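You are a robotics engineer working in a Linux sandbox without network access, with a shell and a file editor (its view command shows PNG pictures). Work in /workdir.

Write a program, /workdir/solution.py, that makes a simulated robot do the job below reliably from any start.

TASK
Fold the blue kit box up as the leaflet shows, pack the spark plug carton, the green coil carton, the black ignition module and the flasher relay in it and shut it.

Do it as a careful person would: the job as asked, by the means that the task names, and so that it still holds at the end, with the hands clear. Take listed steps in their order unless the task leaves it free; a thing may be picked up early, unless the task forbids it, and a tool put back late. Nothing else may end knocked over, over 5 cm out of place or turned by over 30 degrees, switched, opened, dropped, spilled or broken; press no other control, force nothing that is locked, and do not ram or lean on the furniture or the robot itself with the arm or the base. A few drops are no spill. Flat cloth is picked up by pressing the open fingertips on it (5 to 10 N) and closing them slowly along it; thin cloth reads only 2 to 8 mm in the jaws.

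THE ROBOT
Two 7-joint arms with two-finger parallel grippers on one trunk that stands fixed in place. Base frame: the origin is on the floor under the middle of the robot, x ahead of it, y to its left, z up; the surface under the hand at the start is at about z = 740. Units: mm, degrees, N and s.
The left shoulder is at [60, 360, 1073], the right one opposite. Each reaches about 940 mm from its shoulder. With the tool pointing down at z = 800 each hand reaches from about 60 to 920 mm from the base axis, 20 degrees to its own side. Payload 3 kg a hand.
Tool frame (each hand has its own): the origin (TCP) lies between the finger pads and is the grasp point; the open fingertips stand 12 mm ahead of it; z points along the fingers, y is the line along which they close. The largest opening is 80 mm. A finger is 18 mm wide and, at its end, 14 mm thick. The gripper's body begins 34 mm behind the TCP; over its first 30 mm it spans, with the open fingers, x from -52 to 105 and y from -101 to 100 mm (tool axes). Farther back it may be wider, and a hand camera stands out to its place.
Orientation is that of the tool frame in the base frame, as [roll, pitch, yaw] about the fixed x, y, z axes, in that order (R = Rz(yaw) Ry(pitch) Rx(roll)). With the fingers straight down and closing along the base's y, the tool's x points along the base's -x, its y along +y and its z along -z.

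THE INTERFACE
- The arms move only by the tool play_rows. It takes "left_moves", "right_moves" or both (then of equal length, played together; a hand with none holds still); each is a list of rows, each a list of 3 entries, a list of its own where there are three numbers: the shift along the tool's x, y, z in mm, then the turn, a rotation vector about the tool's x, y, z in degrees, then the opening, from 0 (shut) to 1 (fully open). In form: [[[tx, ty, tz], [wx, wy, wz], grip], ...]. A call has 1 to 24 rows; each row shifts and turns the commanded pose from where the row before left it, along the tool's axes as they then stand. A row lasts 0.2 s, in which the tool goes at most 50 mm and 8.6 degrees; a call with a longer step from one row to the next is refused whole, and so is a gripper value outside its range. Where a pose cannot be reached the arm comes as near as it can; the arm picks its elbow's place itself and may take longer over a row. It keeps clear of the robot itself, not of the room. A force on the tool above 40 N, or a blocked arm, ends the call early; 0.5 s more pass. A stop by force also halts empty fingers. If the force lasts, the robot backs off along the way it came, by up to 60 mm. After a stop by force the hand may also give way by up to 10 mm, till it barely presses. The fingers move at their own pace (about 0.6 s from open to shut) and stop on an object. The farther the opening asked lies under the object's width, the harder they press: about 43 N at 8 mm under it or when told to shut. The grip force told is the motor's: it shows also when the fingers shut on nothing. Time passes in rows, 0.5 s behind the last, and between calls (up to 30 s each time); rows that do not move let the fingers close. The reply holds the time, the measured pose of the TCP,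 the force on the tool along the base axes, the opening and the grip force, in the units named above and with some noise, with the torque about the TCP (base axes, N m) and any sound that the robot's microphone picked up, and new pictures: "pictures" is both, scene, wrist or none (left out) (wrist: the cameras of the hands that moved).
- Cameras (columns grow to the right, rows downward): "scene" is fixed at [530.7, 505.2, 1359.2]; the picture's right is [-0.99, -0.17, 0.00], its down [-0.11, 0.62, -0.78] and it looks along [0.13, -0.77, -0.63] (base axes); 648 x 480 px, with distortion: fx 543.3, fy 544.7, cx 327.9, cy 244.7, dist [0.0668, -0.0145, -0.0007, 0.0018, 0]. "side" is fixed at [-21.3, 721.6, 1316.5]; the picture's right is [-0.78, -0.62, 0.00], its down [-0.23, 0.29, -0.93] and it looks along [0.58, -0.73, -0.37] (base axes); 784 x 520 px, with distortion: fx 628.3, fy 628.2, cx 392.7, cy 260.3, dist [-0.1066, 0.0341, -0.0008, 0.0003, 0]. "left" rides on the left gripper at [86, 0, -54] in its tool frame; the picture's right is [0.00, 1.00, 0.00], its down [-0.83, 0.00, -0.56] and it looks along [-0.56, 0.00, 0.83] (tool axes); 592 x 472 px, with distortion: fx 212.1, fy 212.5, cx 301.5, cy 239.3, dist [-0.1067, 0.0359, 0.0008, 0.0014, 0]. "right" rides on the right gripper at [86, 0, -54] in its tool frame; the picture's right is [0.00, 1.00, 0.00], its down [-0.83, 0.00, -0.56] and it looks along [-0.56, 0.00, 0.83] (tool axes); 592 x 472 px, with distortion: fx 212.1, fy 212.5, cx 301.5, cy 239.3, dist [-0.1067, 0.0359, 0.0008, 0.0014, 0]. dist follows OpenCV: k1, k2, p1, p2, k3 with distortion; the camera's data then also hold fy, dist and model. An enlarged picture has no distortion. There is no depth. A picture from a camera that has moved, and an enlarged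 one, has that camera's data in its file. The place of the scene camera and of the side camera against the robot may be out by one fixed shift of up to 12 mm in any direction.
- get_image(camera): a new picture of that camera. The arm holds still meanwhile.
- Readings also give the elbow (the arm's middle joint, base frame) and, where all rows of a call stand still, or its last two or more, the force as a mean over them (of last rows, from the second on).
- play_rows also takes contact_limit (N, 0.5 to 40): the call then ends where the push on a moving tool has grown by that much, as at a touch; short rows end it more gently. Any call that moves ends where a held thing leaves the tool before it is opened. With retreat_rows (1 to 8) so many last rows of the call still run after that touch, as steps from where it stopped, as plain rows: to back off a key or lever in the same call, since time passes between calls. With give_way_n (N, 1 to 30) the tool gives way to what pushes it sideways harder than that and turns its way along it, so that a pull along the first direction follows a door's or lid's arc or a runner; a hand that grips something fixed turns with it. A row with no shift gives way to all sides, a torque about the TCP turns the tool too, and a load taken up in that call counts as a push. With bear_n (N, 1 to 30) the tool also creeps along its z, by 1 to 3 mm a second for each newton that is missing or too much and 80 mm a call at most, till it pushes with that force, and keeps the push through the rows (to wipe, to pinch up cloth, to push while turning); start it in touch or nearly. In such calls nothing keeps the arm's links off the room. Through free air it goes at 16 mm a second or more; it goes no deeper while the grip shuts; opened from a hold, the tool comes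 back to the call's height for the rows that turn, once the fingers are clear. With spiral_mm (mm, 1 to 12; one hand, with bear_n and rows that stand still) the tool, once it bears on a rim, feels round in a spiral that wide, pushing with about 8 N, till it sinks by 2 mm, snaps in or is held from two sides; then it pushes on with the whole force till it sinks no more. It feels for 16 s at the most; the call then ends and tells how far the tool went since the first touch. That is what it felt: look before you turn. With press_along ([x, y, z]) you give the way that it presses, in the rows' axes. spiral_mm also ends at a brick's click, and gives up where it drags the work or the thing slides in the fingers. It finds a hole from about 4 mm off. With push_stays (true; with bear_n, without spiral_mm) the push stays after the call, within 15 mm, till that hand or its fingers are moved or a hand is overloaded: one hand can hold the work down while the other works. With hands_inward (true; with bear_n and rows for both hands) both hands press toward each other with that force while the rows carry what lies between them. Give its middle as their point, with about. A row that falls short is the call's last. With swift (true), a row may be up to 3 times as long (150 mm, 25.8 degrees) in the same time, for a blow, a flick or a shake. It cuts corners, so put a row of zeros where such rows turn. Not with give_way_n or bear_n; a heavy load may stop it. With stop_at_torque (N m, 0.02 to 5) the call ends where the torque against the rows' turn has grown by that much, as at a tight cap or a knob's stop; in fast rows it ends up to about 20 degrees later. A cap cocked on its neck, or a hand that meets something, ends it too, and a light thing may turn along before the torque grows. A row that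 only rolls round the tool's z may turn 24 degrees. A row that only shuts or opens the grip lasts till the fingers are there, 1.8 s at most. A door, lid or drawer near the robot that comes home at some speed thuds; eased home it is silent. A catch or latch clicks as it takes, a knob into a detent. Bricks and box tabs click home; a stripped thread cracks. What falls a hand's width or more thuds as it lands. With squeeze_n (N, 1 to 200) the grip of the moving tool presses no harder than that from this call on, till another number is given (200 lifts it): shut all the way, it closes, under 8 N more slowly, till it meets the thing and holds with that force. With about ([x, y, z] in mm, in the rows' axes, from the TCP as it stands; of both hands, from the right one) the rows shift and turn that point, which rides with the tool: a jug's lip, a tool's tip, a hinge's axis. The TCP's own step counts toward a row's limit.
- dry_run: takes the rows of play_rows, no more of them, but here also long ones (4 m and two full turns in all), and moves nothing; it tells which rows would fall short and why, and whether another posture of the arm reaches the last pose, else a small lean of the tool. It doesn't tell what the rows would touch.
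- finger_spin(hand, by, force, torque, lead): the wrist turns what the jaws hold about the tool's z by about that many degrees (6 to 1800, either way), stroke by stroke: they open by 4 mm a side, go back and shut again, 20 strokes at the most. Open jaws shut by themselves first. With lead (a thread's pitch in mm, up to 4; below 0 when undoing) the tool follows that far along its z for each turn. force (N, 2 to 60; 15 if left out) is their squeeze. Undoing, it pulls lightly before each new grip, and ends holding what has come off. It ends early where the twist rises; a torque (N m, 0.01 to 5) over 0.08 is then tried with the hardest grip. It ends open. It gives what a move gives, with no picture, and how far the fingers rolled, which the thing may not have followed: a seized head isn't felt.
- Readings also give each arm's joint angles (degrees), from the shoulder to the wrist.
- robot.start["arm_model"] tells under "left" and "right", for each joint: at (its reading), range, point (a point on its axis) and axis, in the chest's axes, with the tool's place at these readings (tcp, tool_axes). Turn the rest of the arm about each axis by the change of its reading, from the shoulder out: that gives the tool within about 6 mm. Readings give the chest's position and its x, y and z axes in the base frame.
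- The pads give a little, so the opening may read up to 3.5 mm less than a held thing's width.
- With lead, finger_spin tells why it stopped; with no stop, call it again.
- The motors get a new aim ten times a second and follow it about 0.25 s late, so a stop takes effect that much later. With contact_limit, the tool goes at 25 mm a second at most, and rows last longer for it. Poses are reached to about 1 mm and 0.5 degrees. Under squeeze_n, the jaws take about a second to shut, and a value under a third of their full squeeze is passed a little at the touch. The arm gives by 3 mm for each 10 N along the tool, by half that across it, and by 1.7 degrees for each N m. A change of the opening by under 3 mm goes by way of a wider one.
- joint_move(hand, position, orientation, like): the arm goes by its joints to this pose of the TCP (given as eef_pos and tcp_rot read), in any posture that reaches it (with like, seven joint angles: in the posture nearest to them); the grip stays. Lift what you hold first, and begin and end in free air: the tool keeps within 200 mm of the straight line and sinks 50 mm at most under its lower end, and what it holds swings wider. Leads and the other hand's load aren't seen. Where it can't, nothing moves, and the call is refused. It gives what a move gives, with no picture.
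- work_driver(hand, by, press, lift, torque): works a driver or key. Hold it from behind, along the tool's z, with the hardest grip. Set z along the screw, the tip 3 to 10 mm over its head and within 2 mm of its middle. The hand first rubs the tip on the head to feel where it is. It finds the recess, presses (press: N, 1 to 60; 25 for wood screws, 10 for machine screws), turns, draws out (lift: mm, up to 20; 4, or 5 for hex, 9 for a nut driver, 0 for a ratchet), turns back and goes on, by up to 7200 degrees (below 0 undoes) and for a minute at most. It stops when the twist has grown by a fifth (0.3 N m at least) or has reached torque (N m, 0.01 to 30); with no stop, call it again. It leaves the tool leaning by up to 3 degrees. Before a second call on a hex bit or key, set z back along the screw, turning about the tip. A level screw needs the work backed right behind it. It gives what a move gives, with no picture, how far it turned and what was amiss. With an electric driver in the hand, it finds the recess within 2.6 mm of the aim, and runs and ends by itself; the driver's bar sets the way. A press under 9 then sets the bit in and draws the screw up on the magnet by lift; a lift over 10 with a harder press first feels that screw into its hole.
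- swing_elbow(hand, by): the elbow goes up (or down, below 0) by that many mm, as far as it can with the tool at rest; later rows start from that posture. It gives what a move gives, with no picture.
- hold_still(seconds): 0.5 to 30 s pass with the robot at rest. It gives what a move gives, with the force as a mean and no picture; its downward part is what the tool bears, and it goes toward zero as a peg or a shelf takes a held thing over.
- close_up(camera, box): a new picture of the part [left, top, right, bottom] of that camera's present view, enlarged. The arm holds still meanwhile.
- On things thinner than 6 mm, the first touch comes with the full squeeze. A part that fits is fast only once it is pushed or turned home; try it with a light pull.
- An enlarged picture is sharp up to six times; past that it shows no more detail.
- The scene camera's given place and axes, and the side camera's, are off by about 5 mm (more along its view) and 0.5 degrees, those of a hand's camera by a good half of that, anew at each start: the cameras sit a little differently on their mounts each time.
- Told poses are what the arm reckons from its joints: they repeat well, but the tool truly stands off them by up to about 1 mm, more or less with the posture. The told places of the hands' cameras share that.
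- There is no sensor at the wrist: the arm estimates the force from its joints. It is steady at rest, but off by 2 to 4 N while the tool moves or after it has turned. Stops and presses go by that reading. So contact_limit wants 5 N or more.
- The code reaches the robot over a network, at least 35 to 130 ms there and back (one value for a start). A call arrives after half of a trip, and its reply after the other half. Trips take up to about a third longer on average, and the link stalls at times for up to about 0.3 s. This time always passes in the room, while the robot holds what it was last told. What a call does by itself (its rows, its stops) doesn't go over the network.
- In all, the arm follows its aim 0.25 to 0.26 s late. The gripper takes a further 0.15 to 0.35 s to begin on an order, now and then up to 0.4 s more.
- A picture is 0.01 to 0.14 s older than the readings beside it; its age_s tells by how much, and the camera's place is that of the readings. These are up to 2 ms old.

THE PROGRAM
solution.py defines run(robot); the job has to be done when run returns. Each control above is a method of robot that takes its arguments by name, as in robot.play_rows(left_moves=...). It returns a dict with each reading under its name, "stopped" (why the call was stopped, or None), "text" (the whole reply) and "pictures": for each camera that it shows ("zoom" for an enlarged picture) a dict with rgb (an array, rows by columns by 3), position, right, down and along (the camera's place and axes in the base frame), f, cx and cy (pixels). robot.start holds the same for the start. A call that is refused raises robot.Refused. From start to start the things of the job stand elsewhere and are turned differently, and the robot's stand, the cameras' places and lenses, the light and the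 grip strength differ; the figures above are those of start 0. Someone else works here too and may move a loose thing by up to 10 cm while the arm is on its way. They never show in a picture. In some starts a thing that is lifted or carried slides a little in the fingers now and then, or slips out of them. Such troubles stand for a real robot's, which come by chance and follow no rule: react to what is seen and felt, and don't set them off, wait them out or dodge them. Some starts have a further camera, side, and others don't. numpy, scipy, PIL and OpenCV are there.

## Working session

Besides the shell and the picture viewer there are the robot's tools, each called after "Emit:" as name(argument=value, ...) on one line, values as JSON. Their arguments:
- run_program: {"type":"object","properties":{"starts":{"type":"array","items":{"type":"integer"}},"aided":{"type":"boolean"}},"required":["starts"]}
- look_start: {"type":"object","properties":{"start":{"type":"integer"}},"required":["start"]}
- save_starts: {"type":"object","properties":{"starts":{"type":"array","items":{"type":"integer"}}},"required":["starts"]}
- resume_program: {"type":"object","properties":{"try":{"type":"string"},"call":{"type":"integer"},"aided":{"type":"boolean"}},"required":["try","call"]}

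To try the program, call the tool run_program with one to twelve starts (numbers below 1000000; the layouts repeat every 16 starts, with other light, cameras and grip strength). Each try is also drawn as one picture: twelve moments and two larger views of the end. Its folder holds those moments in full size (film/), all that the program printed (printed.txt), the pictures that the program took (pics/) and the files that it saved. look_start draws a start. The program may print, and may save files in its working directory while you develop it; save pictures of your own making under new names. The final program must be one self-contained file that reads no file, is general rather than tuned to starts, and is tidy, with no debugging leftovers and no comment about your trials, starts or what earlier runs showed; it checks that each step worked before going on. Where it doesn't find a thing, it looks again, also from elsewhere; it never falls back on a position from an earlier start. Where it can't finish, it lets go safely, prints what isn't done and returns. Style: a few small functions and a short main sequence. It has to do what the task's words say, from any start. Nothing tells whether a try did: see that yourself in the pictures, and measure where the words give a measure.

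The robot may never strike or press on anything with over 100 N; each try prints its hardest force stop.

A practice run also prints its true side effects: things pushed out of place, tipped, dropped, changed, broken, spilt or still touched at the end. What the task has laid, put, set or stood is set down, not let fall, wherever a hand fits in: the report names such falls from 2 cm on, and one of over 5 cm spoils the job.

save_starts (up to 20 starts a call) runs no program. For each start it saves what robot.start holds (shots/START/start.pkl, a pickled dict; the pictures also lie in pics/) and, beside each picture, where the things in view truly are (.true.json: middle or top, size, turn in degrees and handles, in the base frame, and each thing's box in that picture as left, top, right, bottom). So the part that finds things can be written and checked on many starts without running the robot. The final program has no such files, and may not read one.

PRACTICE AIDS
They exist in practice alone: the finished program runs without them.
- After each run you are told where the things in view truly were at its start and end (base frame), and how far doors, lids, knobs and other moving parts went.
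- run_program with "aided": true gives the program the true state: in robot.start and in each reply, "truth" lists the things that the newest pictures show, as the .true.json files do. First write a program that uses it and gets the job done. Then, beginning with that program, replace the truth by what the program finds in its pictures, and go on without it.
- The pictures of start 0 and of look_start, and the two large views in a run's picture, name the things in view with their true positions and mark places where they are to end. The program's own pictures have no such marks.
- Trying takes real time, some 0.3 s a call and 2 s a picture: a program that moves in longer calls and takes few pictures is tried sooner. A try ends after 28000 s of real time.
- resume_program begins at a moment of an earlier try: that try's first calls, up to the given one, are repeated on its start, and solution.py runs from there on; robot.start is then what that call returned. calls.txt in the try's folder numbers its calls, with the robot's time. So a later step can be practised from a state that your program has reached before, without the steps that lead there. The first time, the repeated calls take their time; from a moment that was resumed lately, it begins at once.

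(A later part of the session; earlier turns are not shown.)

Emit:
run_program(starts=[215,216,218,219,220,221], aided=true)

```text
start 215: the program ran to its end; ended at 1535 s after 1060 calls; force stops 0; side effects: black ignition module was let fall 4 cm into its place; picture: runs/129_start215/film.png
truly, at the start (base frame, mm): blue kit box middle [664.0, -145.0, 741.0], turned 165.0 degrees; spark plug carton middle [729.0, -547.0, 752.0], turned 150.0 degrees; blue kit box inside top [664.0, -146.0, 742.0], turned 165.0 degrees; green coil carton middle [612.0, -489.0, 762.0], turned -21.0 degrees; black ignition module middle [635.0, 234.0, 751.0], turned -114.0 degrees; flasher relay middle [537.0, 203.0, 760.0], turned -53.0 degrees; blue kit box right front ear middle [582.0, -19.0, 741.0], turned to -0.0 degrees (shut 90.0, open 0.0); blue kit box lid middle [614.0, -336.0, 741.0], turned to 0.0 degrees (shut 90.0, open 0.0); blue kit box lid flap middle [590.0, -426.0, 741.0], turned to 0.0 degrees (shut 90.0, open 0.0); blue kit box right lid wing middle [514.0, -314.0, 741.0], turned to 0.0 degrees (shut 90.0, open 0.0); blue kit box left lid wing middle [712.0, -366.0, 741.0], turned to 0.0 degrees (shut 90.0, open 0.0); blue kit box right side middle [556.0, -117.0, 741.0], turned to -0.0 degrees (shut 90.0, open 0.0); blue kit box back wall middle [639.0, -242.0, 741.0], turned to -0.0 degrees (shut 90.0, open 0.0); blue kit box right back ear middle [531.0, -213.0, 741.0], turned to 0.0 degrees (shut 90.0, open 0.0); blue kit box left back ear middle [747.0, -270.0, 741.0], turned to 0.0 degrees (shut 90.0, open 0.0); blue kit box wall top middle [697.0, -20.0, 741.0], turned to -0.0 degrees (shut 90.0, open 0.0)
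truly, at the end (base frame, mm): blue kit box middle [601.0, -120.0, 741.0], turned 178.0 degrees; spark plug carton middle [641.0, -124.0, 754.0], turned -92.0 degrees; blue kit box inside top [601.0, -122.0, 742.0], turned 178.0 degrees; green coil carton middle [594.0, -163.0, 764.0], turned -92.0 degrees; black ignition module middle [587.0, -106.0, 753.0], turned -90.0 degrees; flasher relay middle [542.0, -128.0, 762.0], turned -31.0 degrees; blue kit box wall top middle [604.0, -48.0, 793.0], turned to 93.2 degrees (shut 90.0, open 0.0); blue kit box back wall middle [599.0, -196.0, 767.0], turned to 87.7 degrees (shut 90.0, open 0.0); blue kit box right back ear middle [540.0, -191.0, 767.0], turned to 89.5 degrees (shut 90.0, open 0.0); blue kit box left back ear middle [657.0, -195.0, 767.0], turned to 89.5 degrees (shut 90.0, open 0.0); blue kit box front wall middle [604.0, -46.0, 767.0], turned to 89.5 degrees (shut 90.0, open 0.0); blue kit box right front ear middle [547.0, -46.0, 767.0], turned to 89.6 degrees (shut 90.0, open 0.0); blue kit box lid flap middle [603.0, -54.0, 771.0], turned to 87.6 degrees (shut 90.0, open 0.0); blue kit box inner wall middle [604.0, -51.0, 767.0], turned to 86.0 degrees (shut 90.0, open 0.0); blue kit box left front ear middle [661.0, -50.0, 767.0], turned to 89.6 degrees (shut 90.0, open 0.0); blue kit box lid middle [601.0, -126.0, 793.0], turned to 92.2 degrees (shut 90.0, open 0.0)
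truly, parts that move: blue kit box right front ear turns from 90 (shut) to 0 (open) degrees: -0 at the start, -42.1 to 154.1 on the way, 89.6 at the end; blue kit box lid turns from 90 (shut) to 0 (open) degrees: 0 at the start, -1.2 to 92.2 on the way, 92.2 at the end; blue kit box lid flap turns from 90 (shut) to 0 (open) degrees: 0 at the start, 0 to 105.8 on the way, 87.6 at the end; blue kit box right lid wing turns from 90 (shut) to 0 (open) degrees: 0 at the start, 0 to 149.9 on the way, 89.1 at the end; blue kit box left lid wing turns from 90 (shut) to 0 (open) degrees: 0 at the start, 0 to 152.7 on the way, 90.8 at the end; blue kit box right side turns from 90 (shut) to 0 (open) degrees: -0 at the start, -0 to 153 on the way, 89.5 at the end; blue kit box back wall turns from 90 (shut) to 0 (open) degrees: -0 at the start, -0.9 to 90.5 on the way, 87.7 at the end; blue kit box right back ear turns from 90 (shut) to 0 (open) degrees: 0 at the start, -42 to 154.4 on the way, 89.5 at the end

start 216: the program ran to its end; ended at 1593 s after 1130 calls; force stops 0; side effects: none; picture: runs/129_start216/film.png
truly, at the start (base frame, mm): blue kit box middle [692.0, -93.0, 741.0], turned 177.0 degrees; spark plug carton middle [876.0, -511.0, 752.0], turned -179.0 degrees; blue kit box inside top [692.0, -94.0, 742.0], turned 177.0 degrees; green coil carton middle [658.0, -501.0, 762.0], turned -29.0 degrees; black ignition module middle [590.0, 140.0, 751.0], turned 46.0 degrees; flasher relay middle [751.0, 150.0, 760.0], turned 35.0 degrees; blue kit box right lid wing middle [580.0, -289.0, 741.0], turned to 0.0 degrees (shut 90.0, open 0.0); blue kit box right back ear middle [576.0, -187.0, 741.0], turned to 0.0 degrees (shut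 90.0, open 0.0); blue kit box lid middle [683.0, -290.0, 741.0], turned to 0.0 degrees (shut 90.0, open 0.0); blue kit box lid flap middle [678.0, -383.0, 741.0], turned to 0.0 degrees (shut 90.0, open 0.0); blue kit box back wall middle [687.0, -193.0, 741.0], turned to -0.0 degrees (shut 90.0, open 0.0); blue kit box right side middle [581.0, -87.0, 741.0], turned to -0.0 degrees (shut 90.0, open 0.0); blue kit box right front ear middle [586.0, 14.0, 741.0], turned to -0.0 degrees (shut 90.0, open 0.0); blue kit box left lid wing middle [785.0, -299.0, 741.0], turned to 0.0 degrees (shut 90.0, open 0.0); blue kit box left back ear middle [799.0, -198.0, 741.0], turned to 0.0 degrees (shut 90.0, open 0.0); blue kit box inner wall middle [700.0, 64.0, 741.0], turned to -0.0 degrees (shut 90.0, open 0.0)
truly, at the end (base frame, mm): blue kit box middle [597.0, -117.0, 741.0], turned 179.0 degrees; spark plug carton middle [636.0, -119.0, 754.0], turned -91.0 degrees; blue kit box inside top [597.0, -119.0, 742.0], turned 179.0 degrees; green coil carton middle [589.0, -156.0, 764.0], turned -91.0 degrees; black ignition module middle [582.0, -86.0, 753.0], turned -92.0 degrees; flasher relay middle [539.0, -119.0, 762.0], turned 58.0 degrees; blue kit box wall top middle [597.0, -45.0, 793.0], turned to 90.1 degrees (shut 90.0, open 0.0); blue kit box back wall middle [596.0, -193.0, 767.0], turned to 87.9 degrees (shut 90.0, open 0.0); blue kit box right back ear middle [537.0, -189.0, 767.0], turned to 89.8 degrees (shut 90.0, open 0.0); blue kit box left back ear middle [654.0, -190.0, 767.0], turned to 89.8 degrees (shut 90.0, open 0.0); blue kit box front wall middle [597.0, -42.0, 767.0], turned to 89.5 degrees (shut 90.0, open 0.0); blue kit box inner wall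 middle [597.0, -48.0, 767.0], turned to 89.1 degrees (shut 90.0, open 0.0); blue kit box right front ear middle [540.0, -44.0, 767.0], turned to 89.6 degrees (shut 90.0, open 0.0); blue kit box lid flap middle [597.0, -51.0, 769.0], turned to 87.0 degrees (shut 90.0, open 0.0); folded blue t-shirt middle [647.0, 451.0, 769.0], turned -89.0 degrees; blue kit box left front ear middle [654.0, -46.0, 767.0], turned to 89.6 degrees (shut 90.0, open 0.0)
truly, parts that move: blue kit box right lid wing turns from 90 (shut) to 0 (open) degrees: 0 at the start, -0.1 to 152.1 on the way, 90.6 at the end; blue kit box right back ear turns from 90 (shut) to 0 (open) degrees: 0 at the start, -45.3 to 150 on the way, 89.8 at the end; blue kit box lid turns from 90 (shut) to 0 (open) degrees: 0 at the start, -1.2 to 92.9 on the way, 92.9 at the end; blue kit box lid flap turns from 90 (shut) to 0 (open) degrees: 0 at the start, 0 to 105.7 on the way, 87 at the end; blue kit box back wall turns from 90 (shut) to 0 (open) degrees: -0 at the start, -1 to 90.5 on the way, 87.9 at the end; blue kit box right side turns from 90 (shut) to 0 (open) degrees: -0 at the start, -0.2 to 153.8 on the way, 89.3 at the end; blue kit box right front ear turns from 90 (shut) to 0 (open) degrees: -0 at the start, -45.4 to 154 on the way, 89.6 at the end; blue kit box left lid wing turns from 90 (shut) to 0 (open) degrees: 0 at the start, 0 to 152.7 on the way, 91 at the end

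start 218: the program ran to its end; ended at 1727 s after 1219 calls; force stops 0; side effects: none; picture: runs/129_start218/film.png
truly, at the start (base frame, mm): blue kit box middle [715.0, -181.0, 741.0], turned -179.0 degrees; spark plug carton middle [637.0, -544.0, 752.0], turned -169.0 degrees; blue kit box inside top [715.0, -182.0, 742.0], turned -179.0 degrees; green coil carton middle [742.0, -517.0, 764.0], turned -105.0 degrees; black ignition module middle [884.0, 132.0, 751.0], turned 145.0 degrees; flasher relay middle [770.0, 39.0, 760.0], turned -83.0 degrees; blue kit box right front ear middle [601.0, -82.0, 741.0], turned to -0.0 degrees (shut 90.0, open 0.0); blue kit box inner wall middle [712.0, -24.0, 741.0], turned to -0.0 degrees (shut 90.0, open 0.0); blue kit box wall top middle [712.0, -52.0, 741.0], turned to -0.0 degrees (shut 90.0, open 0.0); blue kit box front wall middle [713.0, -80.0, 741.0], turned to -0.0 degrees (shut 90.0, open 0.0); blue kit box right lid wing middle [616.0, -384.0, 741.0], turned to 0.0 degrees (shut 90.0, open 0.0); blue kit box right back ear middle [605.0, -283.0, 741.0], turned to 0.0 degrees (shut 90.0, open 0.0); blue kit box right side middle [603.0, -183.0, 741.0], turned to -0.0 degrees (shut 90.0, open 0.0); blue kit box left front ear middle [825.0, -77.0, 741.0], turned to -0.0 degrees (shut 90.0, open 0.0); blue kit box lid middle [719.0, -379.0, 741.0], turned to -0.0 degrees (shut 90.0, open 0.0); blue kit box lid flap middle [720.0, -472.0, 741.0], turned to -0.0 degrees (shut 90.0, open 0.0)
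truly, at the end (base frame, mm): blue kit box middle [598.0, -120.0, 741.0], turned 179.0 degrees; spark plug carton middle [638.0, -121.0, 754.0], turned -90.0 degrees; blue kit box inside top [598.0, -121.0, 742.0], turned 179.0 degrees; green coil carton middle [590.0, -159.0, 764.0], turned 179.0 degrees; black ignition module middle [584.0, -94.0, 753.0], turned 89.0 degrees; flasher relay middle [540.0, -128.0, 762.0], turned -20.0 degrees; blue kit box back wall middle [597.0, -195.0, 767.0], turned to 87.7 degrees (shut 90.0, open 0.0); blue kit box wall top middle [599.0, -47.0, 793.0], turned to 89.5 degrees (shut 90.0, open 0.0); blue kit box right back ear middle [538.0, -192.0, 767.0], turned to 89.5 degrees (shut 90.0, open 0.0); blue kit box left back ear middle [655.0, -193.0, 767.0], turned to 89.5 degrees (shut 90.0, open 0.0); blue kit box front wall middle [599.0, -45.0, 767.0], turned to 89.5 degrees (shut 90.0, open 0.0); folded blue t-shirt middle [647.0, 451.0, 769.0], turned -89.0 degrees; blue kit box right front ear middle [542.0, -47.0, 767.0], turned to 89.6 degrees (shut 90.0, open 0.0); blue kit box inner wall middle [599.0, -50.0, 767.0], turned to 89.7 degrees (shut 90.0, open 0.0); blue kit box lid flap middle [599.0, -54.0, 769.0], turned to 86.8 degrees (shut 90.0, open 0.0); blue kit box left front ear middle [656.0, -48.0, 767.0], turned to 89.6 degrees (shut 90.0, open 0.0)
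truly, parts that move: blue kit box right front ear turns from 90 (shut) to 0 (open) degrees: -0 at the start, -38.2 to 153.6 on the way, 89.6 at the end; blue kit box inner wall turns from 90 (shut) to 0 (open) degrees: -0 at the start, -0 to 106.5 on the way, 89.7 at the end; blue kit box wall top turns from 90 (shut) to 0 (open) degrees: -0 at the start, -0.4 to 102.5 on the way, 89.5 at the end; blue kit box front wall turns from 90 (shut) to 0 (open) degrees: -0 at the start, -0 to 90.5 on the way, 89.5 at the end; blue kit box right lid wing turns from 90 (shut) to 0 (open) degrees: 0 at the start, -0.5 to 152.1 on the way, 90.5 at the end; blue kit box right back ear turns from 90 (shut) to 0 (open) degrees: 0 at the start, -38.1 to 154.5 on the way, 89.5 at the end; blue kit box right side turns from 90 (shut) to 0 (open) degrees: -0 at the start, -0.1 to 152.2 on the way, 89.4 at the end; blue kit box left front ear turns from 90 (shut) to 0 (open) degrees: -0 at the start, -42.5 to 153.8 on the way, 89.6 at the end

start 219: the program ran to its end; ended at 1623 s after 1189 calls; force stops 1, the hardest at 40 N; side effects: none; picture: runs/129_start219/film.png
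truly, at the start (base frame, mm): blue kit box middle [695.0, -29.0, 741.0], turned 164.0 degrees; spark plug carton middle [678.0, -525.0, 752.0], turned -135.0 degrees; blue kit box inside top [695.0, -30.0, 742.0], turned 164.0 degrees; green coil carton middle [787.0, -440.0, 762.0], turned -99.0 degrees; black ignition module middle [547.0, 184.0, 751.0], turned 57.0 degrees; flasher relay middle [634.0, 169.0, 760.0], turned 13.0 degrees; blue kit box lid flap middle [617.0, -309.0, 741.0], turned to 0.0 degrees (shut 90.0, open 0.0); blue kit box lid middle [642.0, -219.0, 741.0], turned to 0.0 degrees (shut 90.0, open 0.0); blue kit box right lid wing middle [542.0, -195.0, 741.0], turned to 0.0 degrees (shut 90.0, open 0.0); blue kit box left lid wing middle [740.0, -250.0, 741.0], turned to 0.0 degrees (shut 90.0, open 0.0); blue kit box back wall middle [668.0, -126.0, 741.0], turned to -0.0 degrees (shut 90.0, open 0.0); blue kit box right back ear middle [561.0, -95.0, 741.0], turned to 0.0 degrees (shut 90.0, open 0.0); blue kit box right front ear middle [615.0, 99.0, 741.0], turned to -0.0 degrees (shut 90.0, open 0.0); blue kit box left back ear middle [776.0, -155.0, 741.0], turned to 0.0 degrees (shut 90.0, open 0.0); blue kit box right side middle [588.0, 1.0, 741.0], turned to -0.0 degrees (shut 90.0, open 0.0); blue kit box wall top middle [730.0, 95.0, 741.0], turned to -0.0 degrees (shut 90.0, open 0.0)
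truly, at the end (base frame, mm): blue kit box middle [601.0, -118.0, 741.0], turned 178.0 degrees; spark plug carton middle [641.0, -118.0, 754.0], turned -92.0 degrees; blue kit box inside top [601.0, -119.0, 742.0], turned 178.0 degrees; green coil carton middle [593.0, -155.0, 764.0], turned -92.0 degrees; black ignition module middle [589.0, -89.0, 753.0], turned -92.0 degrees; flasher relay middle [549.0, -135.0, 762.0], turned 72.0 degrees; blue kit box wall top middle [604.0, -46.0, 793.0], turned to 92.5 degrees (shut 90.0, open 0.0); blue kit box back wall middle [598.0, -194.0, 767.0], turned to 87.7 degrees (shut 90.0, open 0.0); blue kit box right back ear middle [540.0, -188.0, 767.0], turned to 89.5 degrees (shut 90.0, open 0.0); blue kit box left back ear middle [656.0, -193.0, 767.0], turned to 89.5 degrees (shut 90.0, open 0.0); blue kit box front wall middle [604.0, -43.0, 767.0], turned to 89.5 degrees (shut 90.0, open 0.0); blue kit box right front ear middle [547.0, -44.0, 767.0], turned to 89.6 degrees (shut 90.0, open 0.0); blue kit box inner wall middle [604.0, -48.0, 767.0], turned to 86.7 degrees (shut 90.0, open 0.0); blue kit box lid flap middle [603.0, -52.0, 769.0], turned to 86.9 degrees (shut 90.0, open 0.0); blue kit box left front ear middle [660.0, -48.0, 767.0], turned to 89.6 degrees (shut 90.0, open 0.0); blue kit box lid middle [601.0, -124.0, 792.0], turned to 93.0 degrees (shut 90.0, open 0.0)
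truly, parts that move: blue kit box lid flap turns from 90 (shut) to 0 (open) degrees: 0 at the start, 0 to 107.1 on the way, 86.9 at the end; blue kit box lid turns from 90 (shut) to 0 (open) degrees: 0 at the start, -1.1 to 93 on the way, 93 at the end; blue kit box right lid wing turns from 90 (shut) to 0 (open) degrees: 0 at the start, -0.5 to 151.9 on the way, 90.5 at the end; blue kit box left lid wing turns from 90 (shut) to 0 (open) degrees: 0 at the start, 0 to 151.9 on the way, 90.1 at the end; blue kit box back wall turns from 90 (shut) to 0 (open) degrees: -0 at the start, -0.6 to 90.5 on the way, 87.7 at the end; blue kit box right back ear turns from 90 (shut) to 0 (open) degrees: 0 at the start, -43.1 to 153.6 on the way, 89.5 at the end; blue kit box right front ear turns from 90 (shut) to 0 (open) degrees: -0 at the start, -43.2 to 154 on the way, 89.6 at the end; blue kit box left back ear turns from 90 (shut) to 0 (open) degrees: 0 at the start, -43.4 to 153.5 on the way, 89.5 at the end

start 220: the program ran to its end; ended at 1718 s after 1227 calls; force stops 2, the hardest at 40 N; side effects: none; picture: runs/129_start220/film.png
truly, at the start (base frame, mm): blue kit box middle [693.0, -53.0, 741.0], turned -177.0 degrees; spark plug carton middle [773.0, -409.0, 752.0], turned 55.0 degrees; blue kit box inside top [693.0, -54.0, 742.0], turned -177.0 degrees; green coil carton middle [681.0, -592.0, 762.0], turned -145.0 degrees; black ignition module middle [713.0, 221.0, 751.0], turned -13.0 degrees; flasher relay middle [553.0, 165.0, 760.0], turned 101.0 degrees; blue kit box right lid wing middle [600.0, -259.0, 741.0], turned to 0.0 degrees (shut 90.0, open 0.0); blue kit box right back ear middle [586.0, -158.0, 741.0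], turned to 0.0 degrees (shut 90.0, open 0.0); blue kit box inner wall middle [685.0, 104.0, 741.0], turned to -0.0 degrees (shut 90.0, open 0.0); blue kit box wall top middle [686.0, 76.0, 741.0], turned to -0.0 degrees (shut 90.0, open 0.0); blue kit box lid flap middle [706.0, -343.0, 741.0], turned to 0.0 degrees (shut 90.0, open 0.0); blue kit box lid middle [702.0, -250.0, 741.0], turned to 0.0 degrees (shut 90.0, open 0.0); blue kit box front wall middle [688.0, 48.0, 741.0], turned to -0.0 degrees (shut 90.0, open 0.0); blue kit box right front ear middle [576.0, 43.0, 741.0], turned to -0.0 degrees (shut 90.0, open 0.0); blue kit box right side middle [581.0, -58.0, 741.0], turned to -0.0 degrees (shut 90.0, open 0.0); blue kit box back wall middle [697.0, -153.0, 741.0], turned to -0.0 degrees (shut 90.0, open 0.0)
truly, at the end (base frame, mm): blue kit box middle [593.0, -111.0, 741.0], turned -180.0 degrees; spark plug carton middle [633.0, -112.0, 754.0], turned 88.0 degrees; blue kit box inside top [593.0, -112.0, 742.0], turned -180.0 degrees; green coil carton middle [588.0, -150.0, 764.0], turned -91.0 degrees; black ignition module middle [582.0, -85.0, 753.0], turned -89.0 degrees; flasher relay middle [540.0, -115.0, 762.0], turned 167.0 degrees; blue kit box wall top middle [593.0, -39.0, 793.0], turned to 90.9 degrees (shut 90.0, open 0.0); blue kit box back wall middle [593.0, -187.0, 767.0], turned to 87.7 degrees (shut 90.0, open 0.0); blue kit box front wall middle [593.0, -36.0, 767.0], turned to 89.5 degrees (shut 90.0, open 0.0); blue kit box right back ear middle [535.0, -184.0, 767.0], turned to 89.5 degrees (shut 90.0, open 0.0); blue kit box inner wall middle [593.0, -41.0, 767.0], turned to 88.3 degrees (shut 90.0, open 0.0); blue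 kit box lid flap middle [593.0, -45.0, 770.0], turned to 87.1 degrees (shut 90.0, open 0.0); blue kit box right front ear middle [536.0, -39.0, 767.0], turned to 89.6 degrees (shut 90.0, open 0.0); blue kit box left back ear middle [652.0, -183.0, 767.0], turned to 89.5 degrees (shut 90.0, open 0.0); blue kit box left front ear middle [650.0, -39.0, 767.0], turned to 89.6 degrees (shut 90.0, open 0.0); blue kit box lid middle [593.0, -117.0, 792.0], turned to 92.7 degrees (shut 90.0, open 0.0)
truly, parts that move: blue kit box right lid wing turns from 90 (shut) to 0 (open) degrees: 0 at the start, 0 to 152.4 on the way, 90.8 at the end; blue kit box right back ear turns from 90 (shut) to 0 (open) degrees: 0 at the start, -44.2 to 152 on the way, 89.5 at the end; blue kit box inner wall turns from 90 (shut) to 0 (open) degrees: -0 at the start, -0 to 110.9 on the way, 88.3 at the end; blue kit box wall top turns from 90 (shut) to 0 (open) degrees: -0 at the start, -0.5 to 102.2 on the way, 90.9 at the end; blue kit box lid flap turns from 90 (shut) to 0 (open) degrees: 0 at the start, 0 to 104.7 on the way, 87.1 at the end; blue kit box lid turns from 90 (shut) to 0 (open) degrees: 0 at the start, -1.5 to 92.7 on the way, 92.7 at the end; blue kit box front wall turns from 90 (shut) to 0 (open) degrees: -0 at the start, -0 to 90.5 on the way, 89.5 at the end; blue kit box right front ear turns from 90 (shut) to 0 (open) degrees: -0 at the start, -44.3 to 154.2 on the way, 89.6 at the end

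start 221: the program ran to its end; ended at 1817 s after 1326 calls; force stops 0; side effects: none; picture: runs/129_start221/film.png
truly, at the start (base frame, mm): blue kit box middle [675.0, -188.0, 741.0], turned -179.0 degrees; spark plug carton middle [626.0, -479.0, 754.0], turned 3.0 degrees; blue kit box inside top [675.0, -189.0, 742.0], turned -179.0 degrees; green coil carton middle [759.0, -534.0, 762.0], turned -13.0 degrees; black ignition module middle [643.0, 178.0, 751.0], turned -38.0 degrees; flasher relay middle [784.0, 125.0, 760.0], turned -126.0 degrees; blue kit box right back ear middle [565.0, -289.0, 741.0], turned to 0.0 degrees (shut 90.0, open 0.0); blue kit box right lid wing middle [575.0, -391.0, 741.0], turned to 0.0 degrees (shut 90.0, open 0.0); blue kit box right side middle [563.0, -189.0, 741.0], turned to 0.0 degrees (shut 90.0, open 0.0); blue kit box back wall middle [677.0, -289.0, 741.0], turned to 0.0 degrees (shut 90.0, open 0.0); blue kit box lid middle [678.0, -386.0, 741.0], turned to -0.0 degrees (shut 90.0, open 0.0); blue kit box lid flap middle [679.0, -478.0, 741.0], turned to -0.0 degrees (shut 90.0, open 0.0); blue kit box right front ear middle [562.0, -88.0, 741.0], turned to 0.0 degrees (shut 90.0, open 0.0); blue kit box inner wall middle [673.0, -31.0, 741.0], turned to -0.0 degrees (shut 90.0, open 0.0); blue kit box wall top middle [673.0, -59.0, 741.0], turned to -0.0 degrees (shut 90.0, open 0.0); blue kit box left lid wing middle [781.0, -388.0, 741.0], turned to 0.0 degrees (shut 90.0, open 0.0)
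truly, at the end (base frame, mm): blue kit box middle [598.0, -121.0, 741.0], turned 179.0 degrees; spark plug carton middle [640.0, -124.0, 754.0], turned 88.0 degrees; blue kit box inside top [598.0, -122.0, 742.0], turned 179.0 degrees; green coil carton middle [591.0, -162.0, 764.0], turned 89.0 degrees; black ignition module middle [586.0, -92.0, 753.0], turned -91.0 degrees; flasher relay middle [547.0, -135.0, 762.0], turned -91.0 degrees; blue kit box back wall middle [596.0, -197.0, 767.0], turned to 87.7 degrees (shut 90.0, open 0.0); blue kit box wall top middle [600.0, -48.0, 793.0], turned to 91.4 degrees (shut 90.0, open 0.0); blue kit box right back ear middle [538.0, -192.0, 767.0], turned to 89.5 degrees (shut 90.0, open 0.0); blue kit box left back ear middle [655.0, -195.0, 767.0], turned to 89.5 degrees (shut 90.0, open 0.0); blue kit box front wall middle [600.0, -46.0, 767.0], turned to 89.5 degrees (shut 90.0, open 0.0); blue kit box right front ear middle [543.0, -47.0, 767.0], turned to 89.6 degrees (shut 90.0, open 0.0); blue kit box inner wall middle [600.0, -51.0, 767.0], turned to 87.8 degrees (shut 90.0, open 0.0); blue kit box lid flap middle [600.0, -55.0, 770.0], turned to 87.0 degrees (shut 90.0, open 0.0); blue kit box left front ear middle [657.0, -50.0, 767.0], turned to 89.6 degrees (shut 90.0, open 0.0); blue kit box lid middle [598.0, -127.0, 792.0], turned to 92.8 degrees (shut 90.0, open 0.0)
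truly, parts that move: blue kit box right back ear turns from 90 (shut) to 0 (open) degrees: 0 at the start, -45.2 to 152.4 on the way, 89.5 at the end; blue kit box right lid wing turns from 90 (shut) to 0 (open) degrees: 0 at the start, -0.5 to 150 on the way, 88.9 at the end; blue kit box right side turns from 90 (shut) to 0 (open) degrees: 0 at the start, -0.1 to 153.8 on the way, 89.4 at the end; blue kit box back wall turns from 90 (shut) to 0 (open) degrees: 0 at the start, -1 to 90.5 on the way, 87.7 at the end; blue kit box lid turns from 90 (shut) to 0 (open) degrees: -0 at the start, -1 to 92.8 on the way, 92.8 at the end; blue kit box lid flap turns from 90 (shut) to 0 (open) degrees: -0 at the start, -0 to 103.3 on the way, 87 at the end; blue kit box right front ear turns from 90 (shut) to 0 (open) degrees: 0 at the start, -45.2 to 153.9 on the way, 89.6 at the end; blue kit box inner wall turns from 90 (shut) to 0 (open) degrees: -0 at the start, -0 to 98.7 on the way, 87.8 at the end
```

```bash
cd /workdir; ./ls_ 129; for d in runs/129*; do grep upright $d/log.txt | sed -E 's/([0-9]\.[0-9])[0-9]+/\1/g' | cut -c1-80; awk '$5<45 {printf "%s:%s ",$1,$5}' $d/arms.txt; sort -k2 -n $d/arms.txt | head -1 | cut -c1-20; done
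```

```text
== 129_start215 0:#0 1:#58 2:#162 3:#249 4:#317 5:#427 6:#483 7:#602 8:#702 9:#783 10:#963 END #1040 t=1510 real 1598 clicks 2 picks 6
  TROUBLE #812 the spark plug carton is not properly in the jaws [pack, relocate, g, pick]
BW=88 lid=94/92 flap=58/88 NWG=91/89 FWG=93 
== 129_start216 0:#0 1:#102 2:#208 3:#291 4:#358 5:#466 6:#521 7:#639 8:#739 9:#819 10:#1042 END #1111 t=1571 real 1668 clicks 2 picks 8
  TROUBLE #856 the fingers met something beside the spark plug carton [pack, relocate, g, pick]
BW=87 lid=94/93 flap=64/87 NWG=93/91 FWG=92 
== 129_start218 0:#0 1:#143 2:#253 3:#365 4:#440 5:#556 6:#612 7:#732 8:#837 9:#917 10:#1131 END #1200 t=1704 real 1773 clicks 2 picks 8
  TROUBLE #946 the spark plug carton is not properly in the jaws [pack, relocate, g, pick]
BW=87 lid=94/93 flap=63/87 NWG=92/90 FWG=91 
== 129_start219 0:#0 1:#203 2:#309 3:#394 4:#467 5:#578 6:#634 7:#754 8:#855 9:#934 10:#1097 END #1169 t=1599 real 1723 clicks 2 picks 8
  TROUBLE #468  right hand):  40 N [survey, withdraw, play]
BW=87 lid=93/93 flap=60/87 NWG=91/90 FWG=91 
== 129_start220 0:#0 1:#120 2:#227 3:#295 4:#360 5:#468 6:#524 7:#701 8:#803 9:#913 10:#1138 END #1207 t=1695 real 1791 clicks 2 picks 8
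  TROUBLE #562  right hand):  40 N [fold_back_wall, fold_until, lift_flap, prise]
  TROUBLE #596  right hand):  40 N [fold_back_wall, fold_until, lift_flap, prise]
  TROUBLE #1015 the fingers met something beside the coil carton [pack, relocate, g, pick]
BW=87 lid=93/93 flap=64/87 NWG=94/91 FWG=93 
== 129_start221 0:#0 1:#326 2:#430 3:#518 4:#588 5:#699 6:#754 7:#873 8:#978 9:#1059 10:#1231 END #1306 t=1793 real 1848 clicks 2 picks 7
  TROUBLE #227 the blank will not slide into place [slide_blank]
BW=88 lid=94/93 flap=60/87 NWG=91/89 FWG=91 
  upright #577 [598.0, -119.0, 744.0] [None, 6.8, 9.3] reach 45.0 F [-2.   1.3  
  upright #764 [600.0, -123.0, 744.0] [None, 7.2, 22.2] reach 44.0 F [ 1.9  0.7 
388 16 plate/plate d
  upright #615 [595.0, -116.0, 744.0] [None, 6.7, 9.2] reach 45.6 F [ 1.4 -2.4 -
  upright #800 [596.0, -121.0, 747.0] [None, 6.8, 20.7] reach 38.1 F [6.  0.9 0.
426 14 plate/plate d
  upright #707 [595.0, -122.0, 744.0] [None, 7.2, 9.3] reach 46.0 F [ 3.4 -0.5  
  upright #899 [597.0, -123.0, 744.0] [None, 7.2, 23.6] reach 46.0 F [ 2.4 -1.1 
504 10 plate/plate d
  upright #728 [598.0, -116.0, 743.0] [None, 6.6, 9.1] reach 45.6 F [-0.6 -1.3  
  upright #916 [601.0, -122.0, 748.0] [None, 7.5, 19.2] reach 35.9 F [ 2.  -1.9 
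539 18 hand/hand doo
  upright #680 [603.0, -113.0, 743.0] [None, 7.0, 9.6] reach 45.8 F [ 0.9 -0.3 -
  upright #893 [591.0, -116.0, 747.0] [None, 7.3, 20.4] reach 38.6 F [ 3.2 -0.8 
430 17 hand/hand doo
  upright #849 [595.0, -120.0, 743.0] [None, 7.5, 9.1] reach 46.1 F [ 1.8 -1.1  
  upright #1040 [597.0, -123.0, 745.0] [None, 7.2, 21.8] reach 41.7 F [ 2.2 -2.4
660 16 plate/plate d
```

```bash
cd /workdir && ls && wc -l src/*.py && cat src/d_handle.py
```

```text
cam.py
e1.py
ed.py
fake.py
ik.py
lf
lg
looks.py
lp
ls_
mc.py
mk
mont.py
mx
off.py
old
pics
rounds.py
runs
shots
solution.py
src
src_101
src_bak7
src_ok092
src_ok093
src_ok108
src_ok115
src_ok122
src_ok127
start0
t1.py
t10.py
t11.py
t12.py
t13.py
t14.py
t15.py
t16.py
t17.py
t18.py
t19.py
t2.py
t20.py
t3.py
t4.py
t5.py
t6.py
t7.py
t8.py
t9.py
tr.py
x1.py
x2.py
x3.py
x4.py
xlib.py
  205 src/a_core.py
   20 src/arms.py
  128 src/b_model.py
  247 src/c_see.py
  350 src/d_handle.py
   96 src/dev.py
   15 src/dev0.py
  331 src/e_fold.py
   55 src/f_main.py
 1447 total


# ---------------------------------------------------------------- keeping track

class Cell:
    """The two hands and all that is known of the table."""

    def __init__(self, robot):
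        self.robot = robot
        self.left, self.right = self.hands = Hand(robot, 'left'), Hand(robot, 'right')
        self.box, self.parts, self.room = Box(WORK_POSE), kit_parts(), None

    def loose(self):
        return [part for part in self.parts if part.pose is None or not self.box.holds(part.rim(part.pose), -6)]


def astray(box, view):
    """Does much of the box's supposed outline lie on bare table, or much blue round about it?"""
    rims, cover = box.rims(view.eye), view.silhouette(*box.panels(view.eye))
    bare = (view.sample(view.maps['wood'], rims) > 0.5) & (view.edge_distance(rims) < -5)
    ring = cv2.dilate(cover, np.ones((25, 25))) - cv2.dilate(cover, np.ones((19, 19)))
    return bare.mean() > 0.07 or cv2.mean(view.maps['card'], ring)[0] > 0.18


def track(box, views, *creases):
    """Bring the box's pose and the named creases up to date.

    If that fails and there are views from both sides, search for the box, and at last doubt every crease.
    """
    known, fallbacks = box.angles, [(True, creases), (True, [*PANELS][1:])] if len(views) > 1 else []
    for search, names in [(False, creases), *fallbacks]:
        seen = Box(box.pose, dict(known))
        if search:
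            search_box(seen, views)
        fit_box(seen, views, (8, 4, 1.5) if search else (4, 1.5))
        scan_creases(seen, views, names)
        fit_box(seen, views, (2, 1))
        if not any(astray(seen, view) for view in views):
            box.pose = seen.pose
            return known.update({name: seen.angles[name] for name in names})
    raise Trouble('the box does not look as expected')


def look(box, hand, lookout, *creases):
    way = box.at(*lookout, gap=JAW)
    hand.travel(way, 90)
    hand.move(way)
    track(box, [View(hand)], *creases)


def withdraw(cell, lookouts=LOOKOUTS[0]):
    """Raise both hands to where their cameras see the whole table."""
    play({hand: hand.route(Way(np.array([*place, TABLE + 260]), tool(-X, 8), JAW), 110)
          for hand, place in zip(cell.hands, lookouts)}, roaming=True)


def survey(cell):
    """Find the box and the loose parts; from other places too if need be."""
    views, missing = [], (loose := set(cell.loose()))
    for lookouts in LOOKOUTS:
        withdraw(cell, lookouts)
        views += [View(hand) for hand in cell.hands]
        with suppress(Trouble):
            cell.room = cell.room or find_room(views)
            track(cell.box, views[-2:])
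            missing = loose - find_parts(cell, views, loose)
            if not missing:
                return None if lookouts is LOOKOUTS[0] else withdraw(cell)
    raise Trouble('cannot make out the ' + (' or the '.join(part.name for part in missing) or 'box'))


# ---------------------------------------------------------------- handling the parts

def hand_blocks(gap):
    """Opposite corners, in tool axes, of the blocks that make up a hand."""
    blocks = [((-26, -104, -130), (26, 104, -34)), ((-53, -20, -88), (-26, 20, -44)), ((78, -18, -88), (112, 18, -48)),
              ((26, -8, -105), (80, 8, -70)), ((-50, -50, -260), (50, 50, -130))]
    for sign, (half, thick, start, end) in product((1, -1), ((14, 26, -34, -6), (9, 14, -6, TIP))):
        blocks.append(((-half, sign * gap / 2, start), (half, sign * (gap / 2 + thick), end)))
    return np.sort(blocks, axis=1)


def other_rims(cell, part):
    return np.concatenate([other.rim(other.pose) for other in cell.parts if other is not part])


def is_free(cell, way, part):
    """Is there room at this waypoint for a hand that is after the given part?"""
    room, blocks = cell.room, hand_blocks(way.gap)
    x, y, z = (np.array([corner for block in blocks for corner in product(*block.T)]) @ way.axes.T + way.place).T
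    at_easel = (x > room.easel + 0.25 * (z - TABLE) - 5) & (y > room.easel_from) & (y < room.easel_to)
    if at_easel.any() or y.min() < room.wall + 7 or z.min() < TABLE + 3:
        return False
    rims = cell.box.rims(way.place)
    points = np.concatenate([rims[rims[:, 2] > TABLE + 8] - 3 * Z, other_rims(cell, part)])
    points = ((points - way.place) @ way.axes)[:, None]
    return not ((points > blocks[:, 0] - 3) & (points < blocks[:, 1] + 3)).all(2).any()


def hand_for(cell, y):
    return cell.left if y > DIVIDE else cell.right


def first_possible(cell, hand, part, choices, suits=bool):
    """Of (cost, waypoint) pairs, the cheapest waypoint that is free, suits and is in reach."""
    ways = (way for _, way in sorted(choices, key=lambda choice: choice[0]))
    return next((way for way in ways if is_free(cell, way, part) and suits(way) and hand.reaches(way)), None)


def plan_grasp(cell, hand, part, pose, square):
    """A square grasp is upright and straight across the part's width, as the box's walls demand."""
    length, width, height, symmetry = part.shape
    place = np.r_[pose[:2], TABLE + max(22, height - 11)]
    leans, skews = ([0], [0]) if square else ((0, -10, 10, -20, 20, -30), (0, -15, 15, -30, 30))
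    choices = []
    for lean, skew, heading in product(leans, skews, range(0, 360, symmetry if square else min(symmetry, 90))):
        span = width if heading % symmetry == 0 else length
        axes = tool(np.r_[polar(1, pose[2] + heading + skew), 0], lean)
        cost = abs(lean) + 1.5 * abs(skew) + span - width + hand.strain(axes) / 10
        choices += [(cost - margin, Way(place, axes, span + margin + abs(skew) / 3)) for margin in (24, 12)]
    return first_possible(cell, hand, part, [choice for choice in choices if choice[1].gap <= JAW])


def pick(cell, hand, part, square):
    """Look at the part from close above until it stays where it was seen, then grip it."""
    settled = False
    for _ in range(5):
        grasp = plan_grasp(cell, hand, part, part.pose, square)
        if grasp is None:
            raise Trouble(f'no room to grip the {part.name}')
        hand.travel(grasp, 120)
        if settled:
            break
        before = part.pose
        if not find_parts(cell, [View(hand)], [part]):
            raise Trouble(f'the {part.name} is not where it was')
        settled = np.linalg.norm((part.pose - before)[:2]) < 12
    hand.move(Way(grasp.place + 30 * Z, step=20))
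    if hand.move(grasp._replace(step=4), contact_limit=8):
        raise Trouble(f'the fingers met something beside the {part.name}')
    hand.grip(0, squeeze=35)
    if not part.shape[1] - 5 < hand.read('width') < (part.shape[1] + 7 if square else grasp.gap - 3):
        hand.grip(grasp.gap)
        raise Trouble(f'the {part.name} is not properly in the jaws')
    hand.laden = True


def held_at(hand, part, x, y, heading, floor=0):
    """The waypoint, with the camera's side turned to that heading, at which a part that has just been gripped rests at x, y."""
    spin = turn(Z, heading - 180 - hand.roll(hand.axes))
    place = spin @ (hand.place - [*part.pose[:2], 0]) + [x, y, floor]
    return Way(place, spin @ hand.axes, min(JAW, hand.read('width') + 7))


def carried_pose(hand, part, way):
    """Where a part that has just been gripped will be when the hand is at the waypoint."""
    place = way.axes @ hand.axes.T @ ([*part.pose[:2], 0] - hand.place) + way.place
    return np.r_[place[:2], part.pose[2] + hand.roll(way.axes) - hand.roll(hand.axes)]


def clearance(cell, part, way):
    """How high the part has to be lifted to pass over what lies on its way."""
    points = np.concatenate([cell.box.rims(way.place), other_rims(cell, part)])
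    distances = cdist(points[:, :2], np.linspace(part.pose[:2], way.place[:2], 30)).min(1)
    under_hand = 45 * (distances > 60) * (way.axes[2, 2] < -0.99)
    return np.max((points[:, 2] - under_hand)[distances < 140], initial=TABLE) - TABLE + 14


def put(cell, hand, part, way):
    """Carry the gripped part to the waypoint, lower it until it rests and let go."""
    if way is None:
        raise Trouble(f'no room to set the {part.name} down')
    lift, pose = clearance(cell, part, way), carried_pose(hand, part, way)
    hand.move(Way(hand.place + lift * Z, step=15))
    hand.travel(way._replace(gap=0), hand.place[2] - TABLE)
    hand.move(Way(way.place + min(lift, 60) * Z, step=25))
    hand.move(Way(way.place + 8 * Z, step=5), Way(way.place - Z, step=2.5), contact_limit=6)
    hand.grip(way.gap)
    hand.laden, part.pose = False, pose
    hand.rise(110)


def work_zone(box, part):
    """A map, 1 mm to the cell, of where the card and the hands would meet the part."""
    goal, front = Box(WORK_POSE), -130 if box.angles['front wall'] > 70 else -190
    spans = [((-175, 175), (front, 378)), ((-35, 35), (front - 72, 0)), ((-253, 253), (225, 290))]
    if part.shape[2] > 40:  # too tall to stay under a hand's body
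        spans += [((15, 80), (0, 440)), ((-60, 0), (front - 120, 0))]
    areas = [goal.point([*product(xs, ys, [0])]) for xs, ys in spans]
    for share in np.linspace(0, 2, 41):
        areas.append(Box(on_the_way(box, min(share, 1), max(share - 1, 0)), box.angles).rims(2 * TABLE * Z))
    zone = np.zeros((1400, 1100), np.uint8)
    for area in areas:
        cv2.fillConvexPoly(zone, cv2.convexHull(np.int32(area[:, :2] + (0, 900))), 1)
    return cv2.dilate(zone, np.ones((19, 19)))


def in_zone(zone, points):
    return map_coordinates(zone, (points[:, 1] + 900, points[:, 0]), order=0).any()


def parking_place(cell, hand, part):
    """The nearest waypoint that leaves the gripped part out of the way, with room for a square grasp.

    The last resort is a place on the flat blank, from where the other hand takes the part.
    """
    def can_grasp_again(way):
        return plan_grasp(cell, hand, part, carried_pose(hand, part, way) + (8, -8, 0), square=True)
    zone, others, choices = cv2.dilate(work_zone(cell.box, part), np.ones((17, 17))), other_rims(cell, part)[:, :2], []
    for x, y, heading in product(range(530, 800, 15), range(-640, 260, 10), range(60, 301, 15)):
        if zone[y + 900, x] or hand is not hand_for(cell, y) or np.hypot(x - 60, y - 360 * hand.side) > 755:
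            continue
        way = held_at(hand, part, x, y, heading)
        rim = part.rim(carried_pose(hand, part, way))
        spacing = min(50, cdist(rim[:, :2], others).min())
        if spacing > 20 and not in_zone(zone, rim) and cell.room.on_table(rim, 12).all():
            effort = np.linalg.norm(way.place - hand.place) + hand.strain(way.axes) / 3
            choices.append((effort + 100 * (heading % 90 > 0) - 20 * spacing, way))
    if max(cell.box.angles.values()) < 10:
        choices.append((np.inf, held_at(hand, part, 570, DIVIDE - 15 * hand.side, 180)))
    return first_possible(cell, hand, part, choices, can_grasp_again)


def packing_place(cell, hand, part):
    """The waypoint that leaves the gripped part in the box, as near its own slot as there is room."""
    box, others, choices = cell.box, other_rims(cell, part)[:, :2], []
    for dx, dy, spin in product(range(-120, 121, 6), range(-90, 91, 6), (0, 90, 180, 270)):
        x, y, _ = box.point((part.slot[0] + dx, part.slot[1] + dy, 0))
        if box.holds(np.array([[x, y, 0]]), 18):
            way = held_at(hand, part, x, y, box.pose[2] + part.slot[2] + spin, CARD)
            rim = part.rim(carried_pose(hand, part, way))
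            if box.holds(rim, 6) and cdist([*rim[:, :2], (x, y)], others).min() > 6:
                choices.append((np.hypot(dx, dy) + spin % 180 / 3 + hand.strain(way.axes) / 100, way))
    return first_possible(cell, hand, part, choices)


def drag(hand, way, shift, force):
    """Press on something flat and slide it over the table."""
    hand.travel(way, 70)
    hand.move(Way(way.place + 18 * Z), Way(way.place + 3 * Z, step=8))
    hand.press(force)
    hand.move(Way(hand.place + np.r_[shift, 0], step=8), bear_n=force, press_along=(hand.axes.T @ -Z).tolist())
    hand.rise(70)


def pull_out(cell, hand, part):
    """Slide a part that no grasp can reach toward the robot and away from the wall."""
    top, choices = part.rim(part.pose).mean(0), []
    for heading, lean in product(range(0, 360, 15), range(0, 41, 10)):
        axes = turn(np.cross(top, Z) / np.hypot(*top[:2]), lean) @ tool(np.r_[polar(1, heading), 0])
        choices.append((lean + hand.strain(axes) / 10, Way(top - axes @ leading_edge(axes, Z), axes, 0)))
    way = first_possible(cell, hand, part, choices)
    if way is None:
        raise Trouble(f'cannot get at the {part.name}')
    drag(hand, way, np.clip((740 - top[0], cell.room.wall + 150 - top[1]), (-50, 0), (0, 50)), 5)


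def can_grasp(cell, part, square=False):
    return plan_grasp(cell, hand_for(cell, part.pose[1]), part, part.pose, square) is not None


def relocate(cell, part, packing=False):
    """Bring a part one move nearer to being parked, or packed; a neighbour that hems it in goes first."""
    if not can_grasp(cell, part):
        close = [other for other in cell.loose() if cdist(other.rim(other.pose), part.rim(part.pose)).min() < 45]
        part, packing = next((other for other in close if can_grasp(cell, other)), part), False
    hand = hand_for(cell, part.pose[1])
    if packing and can_grasp(cell, part, square=True):
        pick(cell, hand, part, square=True)
        put(cell, hand, part, packing_place(cell, hand, part))
    elif can_grasp(cell, part):
        pick(cell, hand, part, square=False)
        put(cell, hand, part, parking_place(cell, hand, part))
    else:
        pull_out(cell, hand, part)
    survey(cell)


def clear_table(cell):
    """Move the loose parts out of the way of the folding."""
    for _ in range(8):
        parts = [part for part in cell.loose() if in_zone(work_zone(cell.box, part), part.rim(part.pose))]
        if not parts:
            return
        relocate(cell, max(parts, key=lambda part: (can_grasp(cell, part), part.shape[2])))
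    raise Trouble('parts still lie in the way')


# ---------------------------------------------------------------- placing the box

def on_the_way(box, slid, turned):
    """The box's pose once these shares of the shift and of the turn to the work pose are made; it swerves round the easel."""
    degrees = wrap(WORK_POSE[2] - box.pose[2])
    middle = box.point(MIDDLE) + slid * misplacement(box) - abs(degrees) / 5 * np.sin(np.pi * turned) * X
    yaw = box.pose[2] + turned * degrees
    return np.r_[(middle - turn(Z, yaw) @ MIDDLE)[:2], yaw]


def misplacement(box):
    return Box(WORK_POSE).point(MIDDLE) - box.point(MIDDLE)


def slide_blank(cell):
    """Slide the flat blank to where both hands reach it."""
    box = cell.box
    for _ in range(6):
        clear_table(cell)
        shift = misplacement(box)[:2]
        if np.linalg.norm(shift) < 25:
            return
        drag(cell.right, Way(box.point(MIDDLE) + (TIP + CARD) * Z, tool(-X), JAW), DRAG_GAIN * shift, 7)
        box.pose[:2] += shift
        survey(cell)
    raise Trouble('the blank will not slide into place')


def square_up(cell):
    """Take the box by an upright side and bring it to the work pose."""
    box, hand = cell.box, cell.right
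    for _ in range(4):
        clear_table(cell)
        degrees = wrap(WORK_POSE[2] - box.pose[2])
        if abs(degrees) < 5 and np.linalg.norm(misplacement(box)) < 18:
            return
        end = max(SIDES, key=lambda end: box.angles[f'{end} side'])
        outward, upward = polar(40, box.angles[f'{end} side'])
        point, axes = (SIDES[end] * (86 + outward), 0, upward), tool(Y if degrees > 0 else -Y)
        ways = [Box(on_the_way(box, share, share)).at(point, axes, 0 * Z, step=10) for share in np.linspace(0, 1, 13)]
        hand.travel(ways[0]._replace(gap=30), 90)
        hand.move(ways[0])
        hand.grip(0)
        hand.move(*ways, swing=4)
        hand.grip(30)
        box.pose = np.array(WORK_POSE, float)
        survey(cell)
    raise Trouble('the box will not turn into place')


def calibrate(cell):
    """Learn how each camera sits on its hand from three views of the flat blank."""
    for hand in cell.hands:
        views = []
        for camera_side, y, height in ((Y, 90, 110), (X, 40, 190), (-Y, -30, 110)):
            hand.travel(Box(WORK_POSE).at((0, y, height), tool(camera_side)))
            views.append(View(hand))
        withdraw(cell)
        fit_mount(hand, cell.box, views)
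        if any(astray(cell.box, view) for view in views):
            hand.mount = np.zeros(6)
            raise Trouble('the views of the blank do not agree')
```

```bash
cd /workdir && ./lf runs/129_start215 'STEP 9' 140 220
```

```text
grep: /workdir/runs/runs/129_start215/log.txt: No such file or directory
```

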